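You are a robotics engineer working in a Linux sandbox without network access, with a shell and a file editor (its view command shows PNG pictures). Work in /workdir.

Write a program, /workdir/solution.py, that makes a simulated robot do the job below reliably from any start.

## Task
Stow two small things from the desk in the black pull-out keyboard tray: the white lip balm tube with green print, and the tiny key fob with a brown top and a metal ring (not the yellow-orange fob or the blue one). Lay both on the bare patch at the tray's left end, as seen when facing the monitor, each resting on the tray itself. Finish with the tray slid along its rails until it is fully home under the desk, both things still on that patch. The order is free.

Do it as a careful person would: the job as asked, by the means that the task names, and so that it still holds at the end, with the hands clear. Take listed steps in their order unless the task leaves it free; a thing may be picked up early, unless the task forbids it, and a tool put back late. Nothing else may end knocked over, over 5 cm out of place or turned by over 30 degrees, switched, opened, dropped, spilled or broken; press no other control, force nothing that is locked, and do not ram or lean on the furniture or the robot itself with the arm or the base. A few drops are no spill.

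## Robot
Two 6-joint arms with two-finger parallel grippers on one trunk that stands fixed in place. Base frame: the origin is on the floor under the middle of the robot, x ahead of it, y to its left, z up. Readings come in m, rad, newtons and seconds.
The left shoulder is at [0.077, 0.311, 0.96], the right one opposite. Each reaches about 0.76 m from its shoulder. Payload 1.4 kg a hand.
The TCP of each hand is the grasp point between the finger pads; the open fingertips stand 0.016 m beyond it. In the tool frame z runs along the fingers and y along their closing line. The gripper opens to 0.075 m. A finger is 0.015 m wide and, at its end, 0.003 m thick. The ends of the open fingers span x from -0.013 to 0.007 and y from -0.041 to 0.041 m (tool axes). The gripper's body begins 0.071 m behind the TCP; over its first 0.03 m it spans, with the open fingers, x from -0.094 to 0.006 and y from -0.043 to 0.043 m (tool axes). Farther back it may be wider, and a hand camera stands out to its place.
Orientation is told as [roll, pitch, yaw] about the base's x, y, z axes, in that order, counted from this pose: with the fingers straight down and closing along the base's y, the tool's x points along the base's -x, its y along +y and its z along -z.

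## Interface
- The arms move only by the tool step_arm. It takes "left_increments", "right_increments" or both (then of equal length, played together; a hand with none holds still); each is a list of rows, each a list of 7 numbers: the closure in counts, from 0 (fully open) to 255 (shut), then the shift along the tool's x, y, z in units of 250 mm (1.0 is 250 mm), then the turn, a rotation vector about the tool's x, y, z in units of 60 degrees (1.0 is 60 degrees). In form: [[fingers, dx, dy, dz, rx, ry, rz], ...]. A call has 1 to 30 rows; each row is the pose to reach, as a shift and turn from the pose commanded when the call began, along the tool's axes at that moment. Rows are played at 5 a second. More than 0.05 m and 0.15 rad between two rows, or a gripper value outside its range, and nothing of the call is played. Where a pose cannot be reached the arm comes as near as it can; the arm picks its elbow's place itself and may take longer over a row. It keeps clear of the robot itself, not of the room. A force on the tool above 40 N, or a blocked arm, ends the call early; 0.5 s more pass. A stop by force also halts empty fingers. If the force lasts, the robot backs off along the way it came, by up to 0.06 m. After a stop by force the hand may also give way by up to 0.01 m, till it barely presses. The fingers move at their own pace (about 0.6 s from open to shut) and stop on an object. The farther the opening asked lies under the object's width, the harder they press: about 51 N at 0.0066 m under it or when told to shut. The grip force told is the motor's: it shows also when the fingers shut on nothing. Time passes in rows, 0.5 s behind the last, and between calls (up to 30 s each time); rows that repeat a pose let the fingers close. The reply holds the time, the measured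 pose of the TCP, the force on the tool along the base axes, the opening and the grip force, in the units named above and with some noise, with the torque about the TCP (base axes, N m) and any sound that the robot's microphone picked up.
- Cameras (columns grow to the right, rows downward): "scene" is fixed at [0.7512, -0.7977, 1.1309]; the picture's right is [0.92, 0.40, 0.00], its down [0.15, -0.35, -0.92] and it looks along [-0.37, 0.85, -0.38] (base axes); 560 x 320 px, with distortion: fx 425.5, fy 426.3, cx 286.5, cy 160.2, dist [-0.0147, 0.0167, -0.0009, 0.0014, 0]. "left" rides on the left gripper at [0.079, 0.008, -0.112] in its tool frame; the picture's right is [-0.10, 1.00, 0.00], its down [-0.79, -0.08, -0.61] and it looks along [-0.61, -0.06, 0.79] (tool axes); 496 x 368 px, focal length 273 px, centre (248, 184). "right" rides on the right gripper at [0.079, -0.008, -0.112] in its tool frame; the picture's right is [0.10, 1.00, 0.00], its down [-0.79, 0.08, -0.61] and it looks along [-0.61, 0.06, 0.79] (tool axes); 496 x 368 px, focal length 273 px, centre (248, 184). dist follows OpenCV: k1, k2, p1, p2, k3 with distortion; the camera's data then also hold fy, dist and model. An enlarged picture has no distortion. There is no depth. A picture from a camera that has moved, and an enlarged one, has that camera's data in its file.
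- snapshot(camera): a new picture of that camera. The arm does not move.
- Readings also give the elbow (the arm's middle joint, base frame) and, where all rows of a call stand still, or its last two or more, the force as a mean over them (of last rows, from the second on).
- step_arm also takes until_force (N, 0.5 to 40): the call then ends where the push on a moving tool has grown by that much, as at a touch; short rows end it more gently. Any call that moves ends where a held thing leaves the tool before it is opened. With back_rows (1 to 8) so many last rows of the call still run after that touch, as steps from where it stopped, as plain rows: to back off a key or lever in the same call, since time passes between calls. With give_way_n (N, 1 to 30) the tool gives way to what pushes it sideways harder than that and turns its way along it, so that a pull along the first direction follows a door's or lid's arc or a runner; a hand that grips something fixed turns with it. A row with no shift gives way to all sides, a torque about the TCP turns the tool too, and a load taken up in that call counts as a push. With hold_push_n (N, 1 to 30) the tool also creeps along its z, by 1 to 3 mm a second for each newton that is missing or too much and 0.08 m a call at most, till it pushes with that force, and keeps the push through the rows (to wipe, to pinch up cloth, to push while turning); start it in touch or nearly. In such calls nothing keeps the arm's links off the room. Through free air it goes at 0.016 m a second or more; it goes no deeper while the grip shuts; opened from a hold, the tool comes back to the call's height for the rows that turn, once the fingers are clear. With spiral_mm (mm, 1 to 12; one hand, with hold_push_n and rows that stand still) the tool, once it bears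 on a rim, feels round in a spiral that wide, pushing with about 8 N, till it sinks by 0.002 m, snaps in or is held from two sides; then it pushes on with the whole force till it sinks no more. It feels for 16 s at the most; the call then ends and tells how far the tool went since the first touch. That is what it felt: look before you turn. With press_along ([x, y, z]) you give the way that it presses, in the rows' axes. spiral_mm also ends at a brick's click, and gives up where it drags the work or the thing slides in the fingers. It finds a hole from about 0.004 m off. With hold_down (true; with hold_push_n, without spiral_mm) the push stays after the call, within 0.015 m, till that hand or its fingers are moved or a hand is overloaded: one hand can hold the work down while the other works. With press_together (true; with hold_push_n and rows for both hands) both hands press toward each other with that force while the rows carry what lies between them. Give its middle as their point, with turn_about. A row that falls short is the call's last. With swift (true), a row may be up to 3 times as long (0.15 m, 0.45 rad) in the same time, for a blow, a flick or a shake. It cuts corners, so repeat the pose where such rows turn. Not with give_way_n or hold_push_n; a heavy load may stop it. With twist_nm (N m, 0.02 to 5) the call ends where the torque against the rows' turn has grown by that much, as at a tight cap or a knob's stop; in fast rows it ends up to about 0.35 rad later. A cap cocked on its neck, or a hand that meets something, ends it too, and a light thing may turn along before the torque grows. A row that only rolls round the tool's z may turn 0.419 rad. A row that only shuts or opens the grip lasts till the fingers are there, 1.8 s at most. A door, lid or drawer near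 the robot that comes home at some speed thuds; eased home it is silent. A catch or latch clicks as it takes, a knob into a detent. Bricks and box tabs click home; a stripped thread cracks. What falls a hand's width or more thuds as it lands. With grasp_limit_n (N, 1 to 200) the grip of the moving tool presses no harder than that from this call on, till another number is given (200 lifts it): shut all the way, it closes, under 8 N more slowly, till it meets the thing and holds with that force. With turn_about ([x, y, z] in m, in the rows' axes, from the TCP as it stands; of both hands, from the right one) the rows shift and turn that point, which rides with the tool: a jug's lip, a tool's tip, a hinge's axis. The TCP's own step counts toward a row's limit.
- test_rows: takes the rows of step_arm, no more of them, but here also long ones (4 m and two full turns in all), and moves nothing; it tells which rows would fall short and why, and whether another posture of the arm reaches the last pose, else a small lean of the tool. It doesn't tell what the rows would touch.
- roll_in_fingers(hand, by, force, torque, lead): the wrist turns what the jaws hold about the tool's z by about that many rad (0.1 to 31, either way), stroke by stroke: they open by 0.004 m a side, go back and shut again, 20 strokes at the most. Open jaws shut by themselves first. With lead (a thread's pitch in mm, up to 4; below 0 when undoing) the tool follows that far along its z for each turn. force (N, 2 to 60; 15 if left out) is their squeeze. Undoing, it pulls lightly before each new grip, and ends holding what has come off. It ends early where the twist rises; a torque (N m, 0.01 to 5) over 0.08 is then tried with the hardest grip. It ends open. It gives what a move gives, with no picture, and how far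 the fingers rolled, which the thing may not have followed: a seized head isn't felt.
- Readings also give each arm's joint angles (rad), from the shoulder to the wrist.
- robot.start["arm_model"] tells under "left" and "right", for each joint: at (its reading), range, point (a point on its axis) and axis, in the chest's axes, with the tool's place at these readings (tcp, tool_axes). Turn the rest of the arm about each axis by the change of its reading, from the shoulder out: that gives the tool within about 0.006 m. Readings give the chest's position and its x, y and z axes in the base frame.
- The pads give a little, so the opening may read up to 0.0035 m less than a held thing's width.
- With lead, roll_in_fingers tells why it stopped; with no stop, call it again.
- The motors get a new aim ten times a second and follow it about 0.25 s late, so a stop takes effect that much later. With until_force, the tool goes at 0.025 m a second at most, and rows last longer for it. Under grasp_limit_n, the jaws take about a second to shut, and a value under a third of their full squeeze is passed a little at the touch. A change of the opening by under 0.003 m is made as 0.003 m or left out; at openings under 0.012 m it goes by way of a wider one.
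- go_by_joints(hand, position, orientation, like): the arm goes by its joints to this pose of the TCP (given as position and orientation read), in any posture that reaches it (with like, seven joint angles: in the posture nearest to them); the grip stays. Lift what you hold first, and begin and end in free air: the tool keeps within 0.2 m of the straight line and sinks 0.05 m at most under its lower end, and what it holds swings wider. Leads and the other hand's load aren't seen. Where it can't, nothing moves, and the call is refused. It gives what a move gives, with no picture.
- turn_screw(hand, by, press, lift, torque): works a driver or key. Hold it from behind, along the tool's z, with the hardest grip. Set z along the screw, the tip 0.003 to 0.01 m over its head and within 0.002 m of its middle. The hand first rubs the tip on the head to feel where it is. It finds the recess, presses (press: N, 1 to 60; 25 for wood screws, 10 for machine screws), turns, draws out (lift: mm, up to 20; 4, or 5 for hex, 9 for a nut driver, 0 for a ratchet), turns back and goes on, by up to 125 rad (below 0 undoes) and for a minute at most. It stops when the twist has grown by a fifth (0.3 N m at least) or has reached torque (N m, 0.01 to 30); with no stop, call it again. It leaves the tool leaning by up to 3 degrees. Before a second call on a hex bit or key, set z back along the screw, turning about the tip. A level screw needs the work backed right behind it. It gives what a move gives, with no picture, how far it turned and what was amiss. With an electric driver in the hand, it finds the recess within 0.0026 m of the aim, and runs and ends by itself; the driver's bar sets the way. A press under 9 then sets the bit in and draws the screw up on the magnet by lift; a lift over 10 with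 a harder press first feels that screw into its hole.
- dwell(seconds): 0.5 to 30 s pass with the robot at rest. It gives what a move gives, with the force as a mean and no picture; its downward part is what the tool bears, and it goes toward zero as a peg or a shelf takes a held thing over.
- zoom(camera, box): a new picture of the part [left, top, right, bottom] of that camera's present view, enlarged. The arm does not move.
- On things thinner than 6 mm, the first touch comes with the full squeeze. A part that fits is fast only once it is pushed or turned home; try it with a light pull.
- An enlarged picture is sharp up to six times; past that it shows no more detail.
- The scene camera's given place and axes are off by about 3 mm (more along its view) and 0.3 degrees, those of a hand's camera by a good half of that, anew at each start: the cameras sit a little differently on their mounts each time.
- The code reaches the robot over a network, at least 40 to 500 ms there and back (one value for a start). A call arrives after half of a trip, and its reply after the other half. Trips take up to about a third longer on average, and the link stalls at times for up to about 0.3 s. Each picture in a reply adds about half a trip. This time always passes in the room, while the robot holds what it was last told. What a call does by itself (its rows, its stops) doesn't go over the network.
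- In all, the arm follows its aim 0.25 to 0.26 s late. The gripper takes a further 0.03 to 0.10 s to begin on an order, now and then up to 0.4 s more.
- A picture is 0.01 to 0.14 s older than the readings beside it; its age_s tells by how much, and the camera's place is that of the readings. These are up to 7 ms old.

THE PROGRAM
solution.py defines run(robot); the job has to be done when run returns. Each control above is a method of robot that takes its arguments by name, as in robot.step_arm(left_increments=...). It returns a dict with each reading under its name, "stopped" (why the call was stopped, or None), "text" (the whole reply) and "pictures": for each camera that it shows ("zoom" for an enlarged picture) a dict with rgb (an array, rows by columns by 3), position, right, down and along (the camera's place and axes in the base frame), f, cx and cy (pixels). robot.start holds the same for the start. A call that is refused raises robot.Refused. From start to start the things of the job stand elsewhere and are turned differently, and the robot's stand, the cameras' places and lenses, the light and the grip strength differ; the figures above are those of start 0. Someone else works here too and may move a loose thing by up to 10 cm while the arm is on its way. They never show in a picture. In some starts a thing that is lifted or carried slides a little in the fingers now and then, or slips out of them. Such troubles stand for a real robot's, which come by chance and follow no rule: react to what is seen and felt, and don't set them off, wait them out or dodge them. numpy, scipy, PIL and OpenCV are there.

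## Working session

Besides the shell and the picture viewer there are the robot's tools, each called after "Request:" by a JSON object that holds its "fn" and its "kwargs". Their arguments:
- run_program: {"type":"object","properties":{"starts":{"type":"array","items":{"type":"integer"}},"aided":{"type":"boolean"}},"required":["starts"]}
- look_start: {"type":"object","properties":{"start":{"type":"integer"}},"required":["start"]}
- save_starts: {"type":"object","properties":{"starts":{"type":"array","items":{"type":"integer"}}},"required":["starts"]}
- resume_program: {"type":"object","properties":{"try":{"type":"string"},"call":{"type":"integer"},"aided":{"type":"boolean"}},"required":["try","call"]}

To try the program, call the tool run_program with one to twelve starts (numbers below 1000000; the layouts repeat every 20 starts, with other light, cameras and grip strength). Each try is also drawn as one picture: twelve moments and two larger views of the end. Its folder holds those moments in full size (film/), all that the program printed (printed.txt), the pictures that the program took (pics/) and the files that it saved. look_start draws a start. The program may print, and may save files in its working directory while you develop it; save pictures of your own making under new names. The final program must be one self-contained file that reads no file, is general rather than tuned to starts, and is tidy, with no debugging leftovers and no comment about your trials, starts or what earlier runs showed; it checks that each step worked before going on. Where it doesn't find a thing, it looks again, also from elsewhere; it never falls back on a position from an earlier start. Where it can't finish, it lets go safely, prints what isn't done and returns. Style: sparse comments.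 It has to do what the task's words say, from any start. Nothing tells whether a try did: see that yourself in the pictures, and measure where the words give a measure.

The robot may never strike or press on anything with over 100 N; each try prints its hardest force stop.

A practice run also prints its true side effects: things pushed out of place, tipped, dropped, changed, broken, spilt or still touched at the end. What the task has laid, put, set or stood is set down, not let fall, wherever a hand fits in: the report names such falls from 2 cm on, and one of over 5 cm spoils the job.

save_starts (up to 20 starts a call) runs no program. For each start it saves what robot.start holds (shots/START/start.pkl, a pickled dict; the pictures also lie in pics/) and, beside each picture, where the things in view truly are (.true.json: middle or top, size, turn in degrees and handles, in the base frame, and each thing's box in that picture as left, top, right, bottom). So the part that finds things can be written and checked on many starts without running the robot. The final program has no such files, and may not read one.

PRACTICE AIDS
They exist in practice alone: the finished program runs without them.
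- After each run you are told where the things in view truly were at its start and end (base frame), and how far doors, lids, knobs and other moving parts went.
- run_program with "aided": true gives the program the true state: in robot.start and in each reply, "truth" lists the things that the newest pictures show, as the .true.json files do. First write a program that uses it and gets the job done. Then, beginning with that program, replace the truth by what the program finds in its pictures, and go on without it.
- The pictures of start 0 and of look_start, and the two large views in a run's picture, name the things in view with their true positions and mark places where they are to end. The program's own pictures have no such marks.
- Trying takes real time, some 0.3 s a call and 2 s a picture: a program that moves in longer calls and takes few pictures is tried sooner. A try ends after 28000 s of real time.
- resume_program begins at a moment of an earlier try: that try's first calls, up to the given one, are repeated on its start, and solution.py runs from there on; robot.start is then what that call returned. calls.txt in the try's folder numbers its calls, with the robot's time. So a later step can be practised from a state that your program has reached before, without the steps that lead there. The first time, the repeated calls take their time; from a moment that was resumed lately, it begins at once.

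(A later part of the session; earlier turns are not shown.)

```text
truly, at the start (base frame, m): lip balm middle [0.432, 0.134, 0.715], turned -45.0 degrees; keyboard tray top [0.451, -0.083, 0.568], turned -45.0 degrees; brown key fob middle [0.462, 0.283, 0.712], turned -168.0 degrees; keyboard tray middle [0.678, -0.249, 0.558], slid to 0.24 (shut 0.0, open 0.24); lip balm cap middle [0.413, 0.115, 0.715], turned -45.0 degrees; brown key fob's button middle [0.453, 0.271, 0.72], slid to -0.0 (shut 0.0, open 0.004); left ctrl key middle [0.461, -0.182, 0.593], slid to -0.0 (shut 0.0, open 0.004); left shift key middle [0.482, -0.175, 0.594], slid to -0.0 (shut 0.0, open 0.004); caps lock key middle [0.492, -0.158, 0.595], slid to -0.0 (shut 0.0, open 0.004); Tab key middle [0.504, -0.143, 0.597], slid to -0.0 (shut 0.0, open 0.004); system key middle [0.478, -0.199, 0.593], slid to -0.0 (shut 0.0, open 0.004); tick key middle [0.514, -0.127, 0.598], slid to -0.0 (shut 0.0, open 0.004); left clamp knob middle [0.477, 0.056, 0.637], turned to 0.0 degrees (shut 0.0, open 90.0); A key middle [0.51, -0.177, 0.595], slid to -0.0 (shut 0.0, open 0.004); Q key middle [0.52, -0.16, 0.597], slid to -0.0 (shut 0.0, open 0.004); 1 key middle [0.527, -0.14, 0.598], slid to -0.0 (shut 0.0, open 0.004)
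truly, at the end (base frame, m): lip balm middle [0.579, 0.081, 0.576], turned -50.0 degrees; keyboard tray top [0.621, 0.086, 0.568], turned -45.0 degrees; brown key fob middle [0.601, 0.037, 0.573], turned 31.0 degrees; keyboard tray middle [0.848, -0.079, 0.558], slid to 0.0 (shut 0.0, open 0.24); system key middle [0.648, -0.029, 0.593], slid to -0.0 (shut 0.0, open 0.004); left Alt key middle [0.664, -0.046, 0.593], slid to -0.0 (shut 0.0, open 0.004); left ctrl key middle [0.631, -0.012, 0.593], slid to -0.0 (shut 0.0, open 0.004); space key middle [0.715, -0.097, 0.593], slid to -0.0 (shut 0.0, open 0.004); Z key middle [0.673, -0.028, 0.594], slid to -0.0 (shut 0.0, open 0.004); left shift key middle [0.651, -0.006, 0.594], slid to -0.0 (shut 0.0, open 0.004); X key middle [0.686, -0.041, 0.594], slid to -0.0 (shut 0.0, open 0.004); C key middle [0.7, -0.055, 0.594], slid to -0.0 (shut 0.0, open 0.004); left clamp knob middle [0.477, 0.056, 0.637], turned to 0.0 degrees (shut 0.0, open 90.0); V key middle [0.713, -0.068, 0.594], slid to -0.0 (shut 0.0, open 0.004); lip balm cap middle [0.559, 0.064, 0.576], turned -50.0 degrees; B key middle [0.726, -0.082, 0.594], slid to -0.0 (shut 0.0, open 0.004)
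truly, parts that move: keyboard tray slides from 0 (shut) to 240 (open) mm: 240 at the start, -0 to 240 on the way, 0 at the end; brown key fob's button slides from 0 (shut) to 4 (open) mm: -0 at the start, -0 to -0 on the way, -0 at the end; left ctrl key slides from 0 (shut) to 4 (open) mm: -0 at the start, -0 to -0 on the way, -0 at the end; left shift key slides from 0 (shut) to 4 (open) mm: -0 at the start, -0 to -0 on the way, -0 at the end; caps lock key slides from 0 (shut) to 4 (open) mm: -0 at the start, -0 to -0 on the way, -0 at the end; Tab key slides from 0 (shut) to 4 (open) mm: -0 at the start, -0 to -0 on the way, -0 at the end; system key slides from 0 (shut) to 4 (open) mm: -0 at the start, -0 to -0 on the way, -0 at the end; tick key slides from 0 (shut) to 4 (open) mm: -0 at the start, -0 to -0 on the way, -0 at the end
Done: the key fob and the lip balm lie on the patch, and the tray is home.

start 116: the program ran to its end; ended at 307 s after 189 calls; force stops 0; side effects: none; picture: runs/020_start116/film.png
truly, at the start (base frame, m): lip balm middle [0.467, 0.17, 0.715], turned -45.0 degrees; keyboard tray top [0.487, -0.048, 0.568], turned -45.0 degrees; brown key fob middle [0.411, 0.405, 0.712], turned -153.0 degrees; keyboard tray middle [0.714, -0.213, 0.558], slid to 0.24 (shut 0.0, open 0.24); lip balm cap middle [0.448, 0.15, 0.715], turned -45.0 degrees; brown key fob's button middle [0.405, 0.391, 0.72], slid to -0.0 (shut 0.0, open 0.004); white remote's on button middle [0.609, 0.248, 0.723], slid to -0.0 (shut 0.0, open 0.001); white remote's cooler button middle [0.623, 0.234, 0.723], slid to -0.0 (shut 0.0, open 0.001); left clamp knob middle [0.513, 0.091, 0.637], turned to 0.0 degrees (shut 0.0,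 open 90.0); white remote's warmer button middle [0.628, 0.251, 0.723], slid to -0.0 (shut 0.0, open 0.001); white remote control middle [0.659, 0.232, 0.715], turned 72.0 degrees; microphone boom middle [0.541, 0.528, 1.003], turned to -0.0 degrees (shut 0.0, open 35.0); microphone stand middle [0.536, 0.527, 0.834], turned -45.0 degrees; left speaker grille middle [0.732, 0.394, 0.849], turned -44.0 degrees; left ctrl key middle [0.497, -0.146, 0.593], slid to -0.0 (shut 0.0, open 0.004); left shift key middle [0.517, -0.14, 0.594], slid to -0.0 (shut 0.0, open 0.004)
truly, at the end (base frame, m): lip balm middle [0.618, 0.118, 0.576], turned -51.0 degrees; keyboard tray top [0.656, 0.122, 0.568], turned -45.0 degrees; brown key fob middle [0.658, 0.091, 0.573], turned -173.0 degrees; keyboard tray middle [0.883, -0.043, 0.558], slid to 0.0 (shut 0.0, open 0.24); left clamp knob middle [0.513, 0.091, 0.637], turned to 0.0 degrees (shut 0.0, open 90.0); left ctrl key middle [0.666, 0.023, 0.593], slid to -0.0 (shut 0.0, open 0.004); lip balm cap middle [0.598, 0.101, 0.576], turned -51.0 degrees; system key middle [0.683, 0.006, 0.593], slid to -0.0 (shut 0.0, open 0.004); left Alt key middle [0.7, -0.011, 0.593], slid to -0.0 (shut 0.0, open 0.004); brown key fob's button middle [0.647, 0.079, 0.581], slid to -0.0 (shut 0.0, open 0.004); left shift key middle [0.686, 0.03, 0.594], slid to -0.0 (shut 0.0, open 0.004); Z key middle [0.708, 0.008, 0.594], slid to -0.0 (shut 0.0, open 0.004); X key middle [0.721, -0.006, 0.594], slid to -0.0 (shut 0.0, open 0.004); caps lock key middle [0.696, 0.046, 0.595], slid to -0.0 (shut 0.0, open 0.004); C key middle [0.735, -0.019, 0.594], slid to -0.0 (shut 0.0, open 0.004); A key middle [0.715, 0.028, 0.595], slid to -0.0 (shut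 0.0, open 0.004)
truly, parts that move: keyboard tray slides from 0 (shut) to 240 (open) mm: 240 at the start, -0 to 240 on the way, 0 at the end; brown key fob's button slides from 0 (shut) to 4 (open) mm: -0 at the start, -0 to -0 on the way, -0 at the end; white remote's on button slides from 0 (shut) to 1 (open) mm: -0 at the start, -0 to -0 on the way, -0 at the end; white remote's cooler button slides from 0 (shut) to 1 (open) mm: -0 at the start, -0 to -0 on the way, -0 at the end; left clamp knob turns from 0 (shut) to 90 (open) degrees: 0 at the start, 0 to 0 on the way, 0 at the end; white remote's warmer button slides from 0 (shut) to 1 (open) mm: -0 at the start, -0 to -0 on the way, -0 at the end; microphone boom turns from 0 (shut) to 35 (open) degrees: -0 at the start, -0 to -0 on the way, -0 at the end; left ctrl key slides from 0 (shut) to 4 (open) mm: -0 at the start, -0 to -0 on the way, -0 at the end
[168 t264.7] push(<function Job.plan_push.<locals>.<lambda> at 0x7f35772c89a0>, 0.5614046207419546) -> False
Done: the key fob and the lip balm lie on the patch, and the tray is home.

start 117: the program ran to its end; ended at 230 s after 179 calls; force stops 1, the hardest at 40 N; side effects: none; picture: runs/020_start117/film.png
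truly, at the start (base frame, m): lip balm middle [0.467, 0.099, 0.715], turned -45.0 degrees; keyboard tray top [0.487, -0.119, 0.568], turned -45.0 degrees; brown key fob middle [0.465, 0.256, 0.712], turned 95.0 degrees; keyboard tray middle [0.714, -0.284, 0.558], slid to 0.24 (shut 0.0, open 0.24); lip balm cap middle [0.448, 0.079, 0.715], turned -45.0 degrees; brown key fob's button middle [0.453, 0.267, 0.72], slid to -0.0 (shut 0.0, open 0.004); white remote's on button middle [0.609, 0.177, 0.723], slid to -0.0 (shut 0.0, open 0.001); microphone boom swivel middle [0.514, 0.441, 0.977], turned to -0.0 degrees (shut 0.0, open 60.0); left clamp knob middle [0.513, 0.021, 0.637], turned to 0.0 degrees (shut 0.0, open 90.0); microphone boom wing knob middle [0.494, 0.462, 0.979], turned to 0.0 degrees (shut 0.0, open 90.0); white remote control middle [0.659, 0.161, 0.715], turned 72.0 degrees; microphone boom middle [0.542, 0.457, 1.003], turned to -0.0 degrees (shut 0.0, open 35.0); microphone stand middle [0.536, 0.456, 0.834], turned -45.0 degrees; left ctrl key middle [0.497, -0.217, 0.593], slid to -0.0 (shut 0.0, open 0.004); left shift key middle [0.517, -0.211, 0.594], slid to -0.0 (shut 0.0, open 0.004); system key middle [0.514, -0.234, 0.593], slid to -0.0 (shut 0.0, open 0.004)
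truly, at the end (base frame, m): lip balm middle [0.613, 0.055, 0.576], turned -47.0 degrees; keyboard tray top [0.656, 0.051, 0.568], turned -45.0 degrees; brown key fob middle [0.631, 0.006, 0.573], turned 45.0 degrees; keyboard tray middle [0.883, -0.114, 0.558], slid to -0.0 (shut 0.0, open 0.24); left ctrl key middle [0.666, -0.048, 0.593], slid to -0.0 (shut 0.0, open 0.004); system key middle [0.683, -0.064, 0.593], slid to -0.0 (shut 0.0, open 0.004); left clamp knob middle [0.513, 0.021, 0.637], turned to 0.0 degrees (shut 0.0, open 90.0); left Alt key middle [0.7, -0.081, 0.593], slid to -0.0 (shut 0.0, open 0.004); left shift key middle [0.687, -0.041, 0.594], slid to -0.0 (shut 0.0, open 0.004); Z key middle [0.708, -0.063, 0.594], slid to -0.0 (shut 0.0, open 0.004); lip balm cap middle [0.594, 0.037, 0.576], turned -47.0 degrees; X key middle [0.722, -0.076, 0.594], slid to -0.0 (shut 0.0, open 0.004); brown key fob's button middle [0.632, 0.022, 0.581], slid to -0.0 (shut 0.0, open 0.004); space key middle [0.75, -0.132, 0.593], slid to -0.0 (shut 0.0, open 0.004); C key middle [0.735, -0.09, 0.594], slid to -0.0 (shut 0.0, open 0.004); caps lock key middle [0.697, -0.024, 0.595], slid to -0.0 (shut 0.0, open 0.004)
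truly, parts that move: keyboard tray slides from 0 (shut) to 240 (open) mm: 240 at the start, -0 to 240 on the way, -0 at the end; brown key fob's button slides from 0 (shut) to 4 (open) mm: -0 at the start, -0 to -0 on the way, -0 at the end; white remote's on button slides from 0 (shut) to 1 (open) mm: -0 at the start, -0 to -0 on the way, -0 at the end; microphone boom swivel turns from 0 (shut) to 60 (open) degrees: -0 at the start, -0 to -0 on the way, -0 at the end; left clamp knob turns from 0 (shut) to 90 (open) degrees: 0 at the start, 0 to 0 on the way, 0 at the end; microphone boom wing knob turns from 0 (shut) to 90 (open) degrees: 0 at the start, 0 to 0 on the way, 0 at the end; microphone boom turns from 0 (shut) to 35 (open) degrees: -0 at the start, -0 to -0 on the way, -0 at the end; left ctrl key slides from 0 (shut) to 4 (open) mm: -0 at the start, -0 to -0 on the way, -0 at the end
   !! 177 ['stopped in row 6 (right hand): the force on the tool passed its limit at 40 N (the readings are fr
Done: the key fob and the lip balm lie on the patch, and the tray is home.

start 118: the program ran to its end; ended at 251 s after 151 calls; force stops 0; side effects: none; picture: runs/020_start118/film.png
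truly, at the start (base frame, m): lip balm middle [0.432, 0.134, 0.715], turned -45.0 degrees; keyboard tray top [0.451, -0.083, 0.568], turned -45.0 degrees; brown key fob middle [0.339, 0.251, 0.712], turned 44.0 degrees; keyboard tray middle [0.678, -0.249, 0.558], slid to 0.24 (shut 0.0, open 0.24); lip balm cap middle [0.413, 0.115, 0.715], turned -45.0 degrees; brown key fob's button middle [0.34, 0.266, 0.72], slid to -0.0 (shut 0.0, open 0.004); microphone boom swivel middle [0.479, 0.477, 0.977], turned to -0.0 degrees (shut 0.0, open 60.0); microphone boom wing knob middle [0.459, 0.497, 0.979], turned to 0.0 degrees (shut 0.0, open 90.0); left clamp knob middle [0.477, 0.056, 0.637], turned to 0.0 degrees (shut 0.0, open 90.0); microphone boom middle [0.506, 0.492, 1.003], turned to -0.0 degrees (shut 0.0, open 35.0); white remote control middle [0.624, 0.196, 0.715], turned 72.0 degrees
truly, at the end (base frame, m): lip balm middle [0.575, 0.086, 0.576], turned -46.0 degrees; keyboard tray top [0.621, 0.086, 0.568], turned -45.0 degrees; brown key fob middle [0.595, 0.036, 0.573], turned 37.0 degrees; keyboard tray middle [0.848, -0.079, 0.558], slid to 0.0 (shut 0.0, open 0.24); left Alt key middle [0.664, -0.046, 0.593], slid to -0.0 (shut 0.0, open 0.004); system key middle [0.648, -0.029, 0.593], slid to -0.0 (shut 0.0, open 0.004); left ctrl key middle [0.631, -0.012, 0.593], slid to -0.0 (shut 0.0, open 0.004); space key middle [0.715, -0.097, 0.593], slid to -0.0 (shut 0.0, open 0.004); Z key middle [0.673, -0.028, 0.594], slid to -0.0 (shut 0.0, open 0.004); X key middle [0.686, -0.041, 0.594], slid to -0.0 (shut 0.0, open 0.004); C key middle [0.7, -0.055, 0.594], slid to -0.0 (shut 0.0, open 0.004); left shift key middle [0.651, -0.006, 0.594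], slid to -0.0 (shut 0.0, open 0.004); V key middle [0.713, -0.068, 0.594], slid to -0.0 (shut 0.0, open 0.004); B key middle [0.726, -0.082, 0.594], slid to -0.0 (shut 0.0, open 0.004); N key middle [0.74, -0.095, 0.594], slid to -0.0 (shut 0.0, open 0.004); right Alt key middle [0.765, -0.147, 0.593], slid to -0.0 (shut 0.0, open 0.004)
truly, parts that move: keyboard tray slides from 0 (shut) to 240 (open) mm: 240 at the start, -0 to 240 on the way, 0 at the end; brown key fob's button slides from 0 (shut) to 4 (open) mm: -0 at the start, -0 to -0 on the way, -0 at the end; microphone boom swivel turns from 0 (shut) to 60 (open) degrees: -0 at the start, -0 to -0 on the way, -0 at the end; microphone boom wing knob turns from 0 (shut) to 90 (open) degrees: 0 at the start, 0 to 0 on the way, 0 at the end; left clamp knob turns from 0 (shut) to 90 (open) degrees: 0 at the start, 0 to 0 on the way, 0 at the end; microphone boom turns from 0 (shut) to 35 (open) degrees: -0 at the start, -0 to -0 on the way, -0 at the end; left ctrl key slides from 0 (shut) to 4 (open) mm: -0 at the start, -0 to -0 on the way, -0 at the end; left shift key slides from 0 (shut) to 4 (open) mm: -0 at the start, -0 to -0 on the way, -0 at the end
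Done: the key fob and the lip balm lie on the patch, and the tray is home.

start 119: the program ran to its end; ended at 299 s after 178 calls; force stops 0; side effects: none; picture: runs/020_start119/film.png
truly, at the start (base frame, m): lip balm middle [0.396, 0.099, 0.715], turned -45.0 degrees; keyboard tray top [0.416, -0.119, 0.568], turned -45.0 degrees; brown key fob middle [0.277, 0.255, 0.712], turned -51.0 degrees; keyboard tray middle [0.643, -0.284, 0.558], slid to 0.24 (shut 0.0, open 0.24); lip balm cap middle [0.378, 0.079, 0.715], turned -45.0 degrees; brown key fob's button middle [0.293, 0.253, 0.72], slid to -0.0 (shut 0.0, open 0.004); white remote's on button middle [0.538, 0.177, 0.723], slid to -0.0 (shut 0.0, open 0.001); white remote's cooler button middle [0.552, 0.163, 0.723], slid to -0.0 (shut 0.0, open 0.001); white remote's warmer button middle [0.558, 0.18, 0.723], slid to -0.0 (shut 0.0, open 0.001); microphone boom swivel middle [0.444, 0.441, 0.977], turned to -0.0 degrees (shut 0.0, open 60.0); microphone boom wing knob middle [0.423, 0.462, 0.979], turned to 0.0 degrees (shut 0.0, open 90.0); left clamp knob middle [0.442, 0.021, 0.637], turned to 0.0 degrees (shut 0.0, open 90.0); white remote control middle [0.588, 0.161, 0.715], turned 72.0 degrees; microphone boom middle [0.471, 0.457, 1.003], turned to -0.0 degrees (shut 0.0, open 35.0); left speaker grille middle [0.662, 0.323, 0.849], turned -44.0 degrees; microphone stand middle [0.465, 0.456, 0.834], turned -45.0 degrees
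truly, at the end (base frame, m): lip balm middle [0.546, 0.048, 0.576], turned -50.0 degrees; keyboard tray top [0.586, 0.051, 0.568], turned -45.0 degrees; brown key fob middle [0.591, 0.032, 0.573], turned -170.0 degrees; keyboard tray middle [0.813, -0.114, 0.558], slid to 0.0 (shut 0.0, open 0.24); left Alt key middle [0.629, -0.081, 0.593], slid to -0.0 (shut 0.0, open 0.004); space key middle [0.679, -0.132, 0.593], slid to -0.0 (shut 0.0, open 0.004); system key middle [0.612, -0.064, 0.593], slid to -0.0 (shut 0.0, open 0.004); left ctrl key middle [0.596, -0.048, 0.593], slid to -0.0 (shut 0.0, open 0.004); C key middle [0.664, -0.09, 0.594], slid to -0.0 (shut 0.0, open 0.004); X key middle [0.651, -0.076, 0.594], slid to -0.0 (shut 0.0, open 0.004); V key middle [0.678, -0.103, 0.594], slid to -0.0 (shut 0.0, open 0.004); Z key middle [0.638, -0.063, 0.594], slid to -0.0 (shut 0.0, open 0.004); B key middle [0.691, -0.117, 0.594], slid to -0.0 (shut 0.0, open 0.004); N key middle [0.704, -0.13, 0.594], slid to -0.0 (shut 0.0, open 0.004); right Alt key middle [0.729, -0.183, 0.593], slid to -0.0 (shut 0.0, open 0.004); left shift key middle [0.616, -0.041, 0.594], slid to -0.0 (shut 0.0, open 0.004)
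truly, parts that move: keyboard tray slides from 0 (shut) to 240 (open) mm: 240 at the start, -0 to 240 on the way, 0 at the end; brown key fob's button slides from 0 (shut) to 4 (open) mm: -0 at the start, -0 to -0 on the way, -0 at the end; white remote's on button slides from 0 (shut) to 1 (open) mm: -0 at the start, -0 to -0 on the way, -0 at the end; white remote's cooler button slides from 0 (shut) to 1 (open) mm: -0 at the start, -0 to -0 on the way, -0 at the end; white remote's warmer button slides from 0 (shut) to 1 (open) mm: -0 at the start, -0 to -0 on the way, -0 at the end; microphone boom swivel turns from 0 (shut) to 60 (open) degrees: -0 at the start, -0 to -0 on the way, -0 at the end; microphone boom wing knob turns from 0 (shut) to 90 (open) degrees: 0 at the start, 0 to 0 on the way, 0 at the end; left clamp knob turns from 0 (shut) to 90 (open) degrees: 0 at the start, 0 to 0 on the way, 0 at the end
[111 t168.0] undisturbed() -> False
Done: the key fob and the lip balm lie on the patch, and the tray is home.
```

```bash
cd /workdir; for s in 113 119; do echo == $s; grep -v "  push \[\|set_opening\|settle\|travel" runs/020_start$s/trace.txt | sed 's/<function.*>, //' | cut -c1-125 | tail -n +8; done
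```

```text
== 113
[10 t22.3] spot(lip balm, view) -> S(-0.1607 0.1230 89 lv0.7070 sc0.94 L0)
[12 t24.9] spot(lip balm, view) -> S(-0.1584 0.1236 89 lv0.7070 sc0.94 L0)
[12 t24.9] hover(lip balm, S(-0.1643 0.1241 89 lv0.7070 sc0.92 L0)) -> S(-0.1584 0.1236 89 lv0.7070 sc0.94 L0)
[27 t44.1] touch_down(0.695) -> 0.7054678479547302 @[-0.1575  0.1239  0.7129](89,12,0) d[-4. -1.  1.] F[0. 0. 1.] w0.0419
[28 t44.1] straddle(lip balm, S(-0.1584 0.1236 89 lv0.7070 sc0.94 L0)) -> S(-0.1547 0.1245 89 lv0.7055 sc0.94 L0)
[29 t48.0] pick(lip balm) -> (array([[-0.9789, -0.    , -0.2045],
       [ 0.0014,  1.    , -0.0069],
        cpu1.2
[29 t48.0] plan_place(lip balm) -> [-0.0265 -0.0407  0.576 ](90,12,4)
[34 t61.4] carry([-0.0265 -0.0407  0.576 ](90,12,4)) -> True
[51 t84.3] touch_down(0.5559999999999999) -> 0.5649802074718512 @[-0.0238 -0.0401  0.5739](90,12,4) d[-4. -0.  0.] F[ 4. -0. 
[53 t88.6] let_go() -> None
[54 t88.6] spot(lip balm, view) -> S(-0.0258 -0.0354 89 lv0.5650 sc0.98 L0)
[54 t88.6] check(lip balm) -> None
[57 t95.0] spot(key fob, view) -> None
[59 t98.0] spot(key fob, view) -> None
[61 t102.1] spot(key fob, view) -> S(-0.1772 0.2648 -180 lv0.7070 sc0.74 L0)
[61 t102.1] search(key fob) -> S(-0.1772 0.2648 -180 lv0.7070 sc0.74 L0)
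[63 t108.5] spot(key fob, view) -> S(-0.1781 0.2574 176 lv0.7070 sc0.87 L0)
[65 t111.0] spot(key fob, view) -> S(-0.1746 0.2570 176 lv0.7070 sc0.85 L0)
[65 t111.0] hover(key fob, S(-0.1772 0.2648 -180 lv0.7070 sc0.74 L0)) -> S(-0.1746 0.2570 176 lv0.7070 sc0.85 L0)
[86 t137.5] touch_down(0.695) -> 0.7043272496246021 @[-0.1751  0.2565  0.7121](-4,16,0) d[ 0. -1.  0.] F[ 1.  1. -1.] w0.0421
[98 t152.8] touch_down(0.6923272496246021) -> 0.7043219175620322 @[-0.1697  0.2587  0.7121](-4,16,0) d[-1. -1.  1.] F[-0. -0.
[99 t152.8] straddle(key fob, S(-0.1746 0.2570 176 lv0.7070 sc0.85 L0)) -> S(-0.1711 0.2583 173 lv0.7043 sc0.72 L0)
[100 t156.7] pick(key fob) -> (array([[ 0.9605, -0.    , -0.2783],
       [-0.0006, -1.    , -0.0019],
        cpu1.7
[100 t156.7] plan_place(key fob) -> [ 0.0212 -0.0527  0.576 ](0,24,-0) cpu2.4
[105 t173.1] carry([ 0.0212 -0.0527  0.576 ](0,24,-0)) -> True
[120 t196.0] touch_down(0.5559999999999999) -> 0.5655066427289249 @[ 0.0231 -0.0523  0.5758](0,25,-0) d[-4. -0.  0.] F[12. -1
[122 t200.2] let_go() -> None
[123 t200.2] spot(lip balm, view) -> S(-0.0204 -0.0330 89 lv0.5655 sc0.89 L0)
[123 t200.2] spot(key fob, view) -> S(0.0216 -0.0529 176 lv0.5655 sc0.86 L0)
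[123 t200.2] check(key fob) -> None
[143 t236.7] touch_down(0.5559999999999999) -> 0.5694050721816594 @[ 0.0261 -0.0972  0.5786](90,45,0) d[-1. -1.  0.] F[-0. -1
[144 t238.3] feel_tray() -> 0.5644050721816594
   aside lip balm S(-0.0434 -0.0323 90 lv0.5680 sc0.83 L0)
   aside key fob S(-0.0043 0.0411 137 lv0.5680 sc0.86 L0)
[148 t244.5] undisturbed() -> False
[151 t256.5] withdraw_right() -> None cpu1.4
[153 t263.1] spot(lip balm, view) -> S(-0.0268 -0.0348 89 lv0.5655 sc0.98 L0)
[153 t263.1] spot(key fob, view) -> None
[153 t263.1] search(lip balm) -> S(-0.0268 -0.0348 89 lv0.5655 sc0.98 L0)
[155 t265.2] spot(key fob, view) -> None
[157 t267.7] spot(key fob, view) -> S(0.0189 0.0429 141 lv0.5655 sc0.87 L0)
[157 t267.7] search(key fob) -> S(0.0189 0.0429 141 lv0.5655 sc0.87 L0)
[177 t302.6] touch_down(0.5559999999999999) -> 0.5697835056561545 @[ 0.025  -0.0988  0.579 ](90,45,0) d[ 0.  1. -0.] F[-0. -0
[178 t304.2] feel_tray() -> 0.5647835056561545
   aside lip balm S(-0.0434 -0.0327 90 lv0.5680 sc0.84 L0)
   aside key fob S(-0.0038 0.0410 136 lv0.5680 sc0.86 L0)
[182 t310.7] undisturbed() -> True
[214 t383.1] push(0.5647835056561545) -> True
Done: the key fob and the lip balm lie on the patch, and the tray is home.
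== 119
[10 t20.6] spot(lip balm, view) -> S(-0.1687 0.1414 93 lv0.7070 sc0.98 L0)
[10 t20.6] hover(lip balm, S(-0.1643 0.1437 93 lv0.7070 sc0.99 L0)) -> S(-0.1687 0.1414 93 lv0.7070 sc0.98 L0)
[23 t34.2] touch_down(0.695) -> 0.7102523017386271 @[-0.1677  0.1424  0.7176](93,12,0) d[-3. -0. -0.] F[ 3.  0. -0.] w0.0419
[24 t34.2] straddle(lip balm, S(-0.1687 0.1414 93 lv0.7070 sc0.98 L0)) -> S(-0.1709 0.1378 93 lv0.7103 sc0.95 L0)
[25 t37.6] pick(lip balm) -> (array([[-0.9774, -0.    , -0.2114],
       [ 0.0004,  1.    , -0.002 ],
        cpu1.5
[25 t37.6] plan_place(lip balm) -> [-0.0274 -0.0355  0.576 ](90,12,12)
[30 t49.4] carry([-0.0274 -0.0355  0.576 ](90,12,12)) -> True
[43 t62.1] touch_down(0.5559999999999999) -> 0.5761093791788912 @[-0.0256 -0.0361  0.5856](90,12,12) d[-1.  1. -1.] F[11. -2.
[45 t65.8] let_go() -> None
[46 t65.8] spot(lip balm, view) -> S(-0.0204 -0.0369 88 lv0.5761 sc0.98 L0)
[46 t65.8] check(lip balm) -> None
[47 t67.4] search(key fob) -> S(-0.3489 0.1689 -93 lv0.7070 sc0.86 L0)
[50 t75.1] spot(key fob, view) -> S(-0.3548 0.1821 -97 lv0.7070 sc0.96 L0)
[52 t77.1] spot(key fob, view) -> S(-0.3567 0.1806 -96 lv0.7070 sc0.94 L0)
[52 t77.1] hover(key fob, S(-0.3489 0.1689 -93 lv0.7070 sc0.86 L0)) -> S(-0.3567 0.1806 -96 lv0.7070 sc0.94 L0) cpu1.9
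[65 t90.4] touch_down(0.695) -> 0.7078220231978011 @[-0.3559  0.1809  0.7152](83,12,0) d[-2. -1. -0.] F[ 2.  2. -2.] w0.0416
[66 t90.4] straddle(key fob, S(-0.3567 0.1806 -96 lv0.7070 sc0.94 L0)) -> S(-0.3573 0.1776 -96 lv0.7078 sc0.89 L0)
[67 t94.0] pick(key fob) -> (array([[ 0.9782,  0.    , -0.2075],
       [-0.0008, -1.    , -0.0039],
        cpu2.2
[67 t94.0] plan_place(key fob) -> [ 0.0204 -0.0558  0.576 ](-30,32,-8) cpu2.4
[73 t113.0] carry([ 0.0204 -0.0558  0.576 ](-30,32,-8)) -> True
[83 t122.8] touch_down(0.5559999999999999) -> 0.5798948044924279 @[ 0.025  -0.0565  0.5939](-30,33,-8) d[-4. -0. -1.] F[ 8. -
[85 t126.5] let_go() -> None
[86 t126.5] spot(lip balm, view) -> None
[86 t126.5] spot(key fob, view) -> S(0.0276 -0.0587 148 lv0.5799 sc0.83 L0)
[86 t126.5] check(key fob) -> None
[106 t160.2] touch_down(0.5559999999999999) -> 0.573583511281231 @[ 0.0254 -0.0999  0.5828](90,45,0) d[-0.  2.  0.] F[-1. -3.
[107 t161.6] feel_tray() -> 0.568583511281231 cpu1.5
   aside lip balm S(-0.0054 -0.0349 89 lv0.5680 sc0.84 L0)
   aside key fob S(0.0409 -0.0236 147 lv0.5680 sc0.94 L0)
[111 t168.0] undisturbed() -> False
[114 t179.3] withdraw_right() -> None cpu1.3
[117 t187.6] spot(lip balm, view) -> S(-0.0214 -0.0424 88 lv0.5799 sc0.95 L0)
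[117 t187.6] spot(key fob, view) -> None
[117 t187.6] search(lip balm) -> S(-0.0214 -0.0424 88 lv0.5799 sc0.95 L0) cpu1.6
[119 t189.2] spot(key fob, view) -> None
[121 t191.7] spot(key fob, view) -> S(0.0240 -0.0257 144 lv0.5799 sc0.92 L0)
[121 t191.7] search(key fob) -> S(0.0240 -0.0257 144 lv0.5799 sc0.92 L0)
[141 t224.5] touch_down(0.5559999999999999) -> 0.5735835281564546 @[ 0.0248 -0.0989  0.5828](90,45,-0) d[0. 1. 0.] F[-0. -2. 
[142 t225.8] feel_tray() -> 0.5685835281564546 cpu1.5
   aside lip balm S(-0.0052 -0.0358 90 lv0.5680 sc0.85 L0)
   aside key fob S(0.0414 -0.0247 146 lv0.5680 sc0.94 L0)
[146 t232.2] undisturbed() -> True
[176 t293.7] push(0.5685835281564546) -> True
Done: the key fob and the lip balm lie on the patch, and the tray is home.
```

View /workdir/runs/020_start113/film.png

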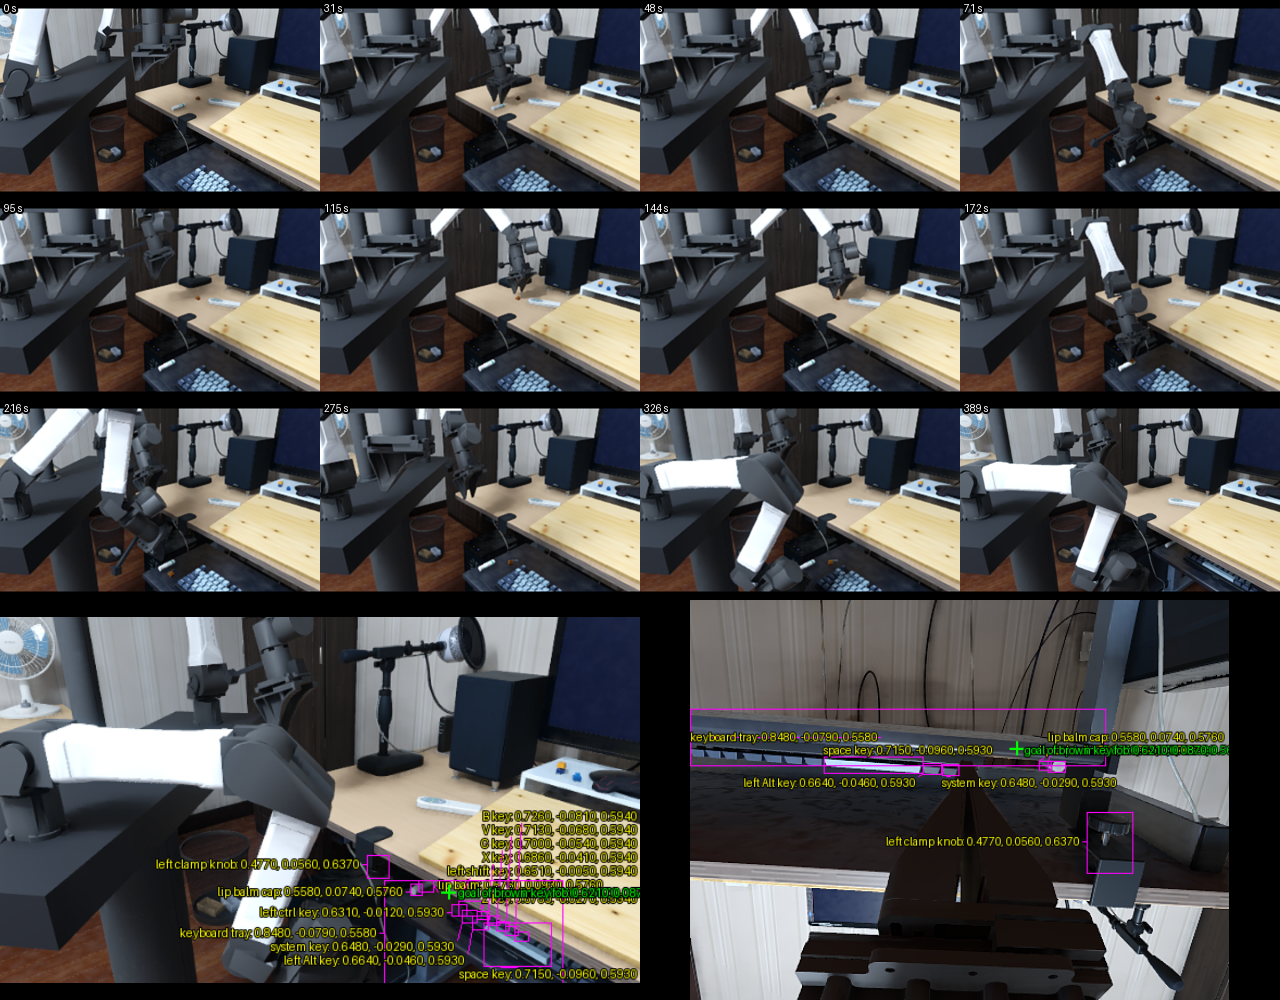

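```bash
cd /workdir/dev; awk 'length>120{print FILENAME":"FNR":"length": "$0}' p[0-4]_*.py; grep -n '#\|"""' p[0-4]_*.py | grep -v '^[^ ]*# ----' | wc -l
```

```text
p1_furniture.py:56:124:     _, x, y, angle = match(view, wood, DESK_PATTERN, DESK_TOP, (0.45, 0.0), np.radians(np.arange(-170, -9, 2)), 0.36, 0.004)
p1_furniture.py:65:131:     score, x, y, _ = match(view, greyness(view.rgb), CORNER_PATTERN, TRAY_TOP, corner, np.radians(np.arange(-10, 11)), 0.07, 0.001)
p2_things.py:117:122:         found = [self.examine(Crop(view, point), Sighting(*point[:2], 0.0, level), tint, known) for _, point in seeds[:8]]
p2_things.py:136:121:     SPOTS = np.column_stack(combinations([0.018, 0.012, 0.0, -0.016], [-0.042, -0.052, -0.03, -0.015, 0.0, 0.02, 0.035]))
p2_things.py:163:124:         thin = cv2.GaussianBlur(cv2.dilate(np.minimum(thin / 0.3, 1) * beside, np.ones((3, 3))), (0, 0), 1.5) - 0.2 * beside
p2_things.py:212:123:             white = ramp(red, dark + 0.25 * (np.percentile(red, 98) - dark), dark + 0.55 * (np.percentile(red, 98) - dark))
p2_things.py:216:126:             close = (np.hypot(*np.indices(cool.shape) - crop.SIZE / 2) < 38) & (lit > 0.5) & (self.mark(crop.rgb, tint) < 0.1)
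p3_arm.py:91:122:             step = np.linalg.solve(jacobian @ jacobian.transpose(0, 2, 1) + 1e-4 * np.eye(7), jacobian @ error[..., None])
p3_arm.py:114:127:         return np.array(self.read("position")), Rotation.from_euler("xyz", self.read("orientation")).as_matrix() @ FINGERS_DOWN
p3_arm.py:145:127:         balls = np.concatenate([tcp[:, None] + hand[:, :3] @ rot.transpose(0, 2, 1), np.stack(forearm + [joints[:, 5]], 1)], 1)
p3_arm.py:179:128:         twists = np.radians(np.column_stack(combinations(np.arange(-28, 29, 4), np.arange(-28, 29, 4), np.arange(-40, 41, 10))))
p3_arm.py:248:126:         vias = sorted(((places[i], rotations[i]) for i in free), key=lambda via: length(start, via) + length(via, goal))[:200]
p3_arm.py:254:121:                 best_out, best_home = (np.argsort(-np.minimum(side, wanted), kind="stable")[:12] for side in (out, home))
p4_job.py:184:127:         crowding = np.maximum(0.008 - gaps(finger_marks(seen.middle, rotations, AJAR), self.neighbour(thing, seen.in_tray)), 0)
p4_job.py:270:131:         gap = np.minimum(gaps(foot, np.vstack([there] + to_come)), gaps(finger_marks(positions, rotations, PARTED), there) + 0.002)
p4_job.py:286:126:             if not (edge and arm.travel(edge, LOW_OVER_DESK) and arm.move((np.append(place[0][:2], CARRY_HEIGHT), place[1]))):
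p4_job.py:362:130:             went = arm.move((np.array([aimed[0], aimed[1] + step, height + rise]), pose(before[1] + step, height)[1]), 1.3 * step)
80
```

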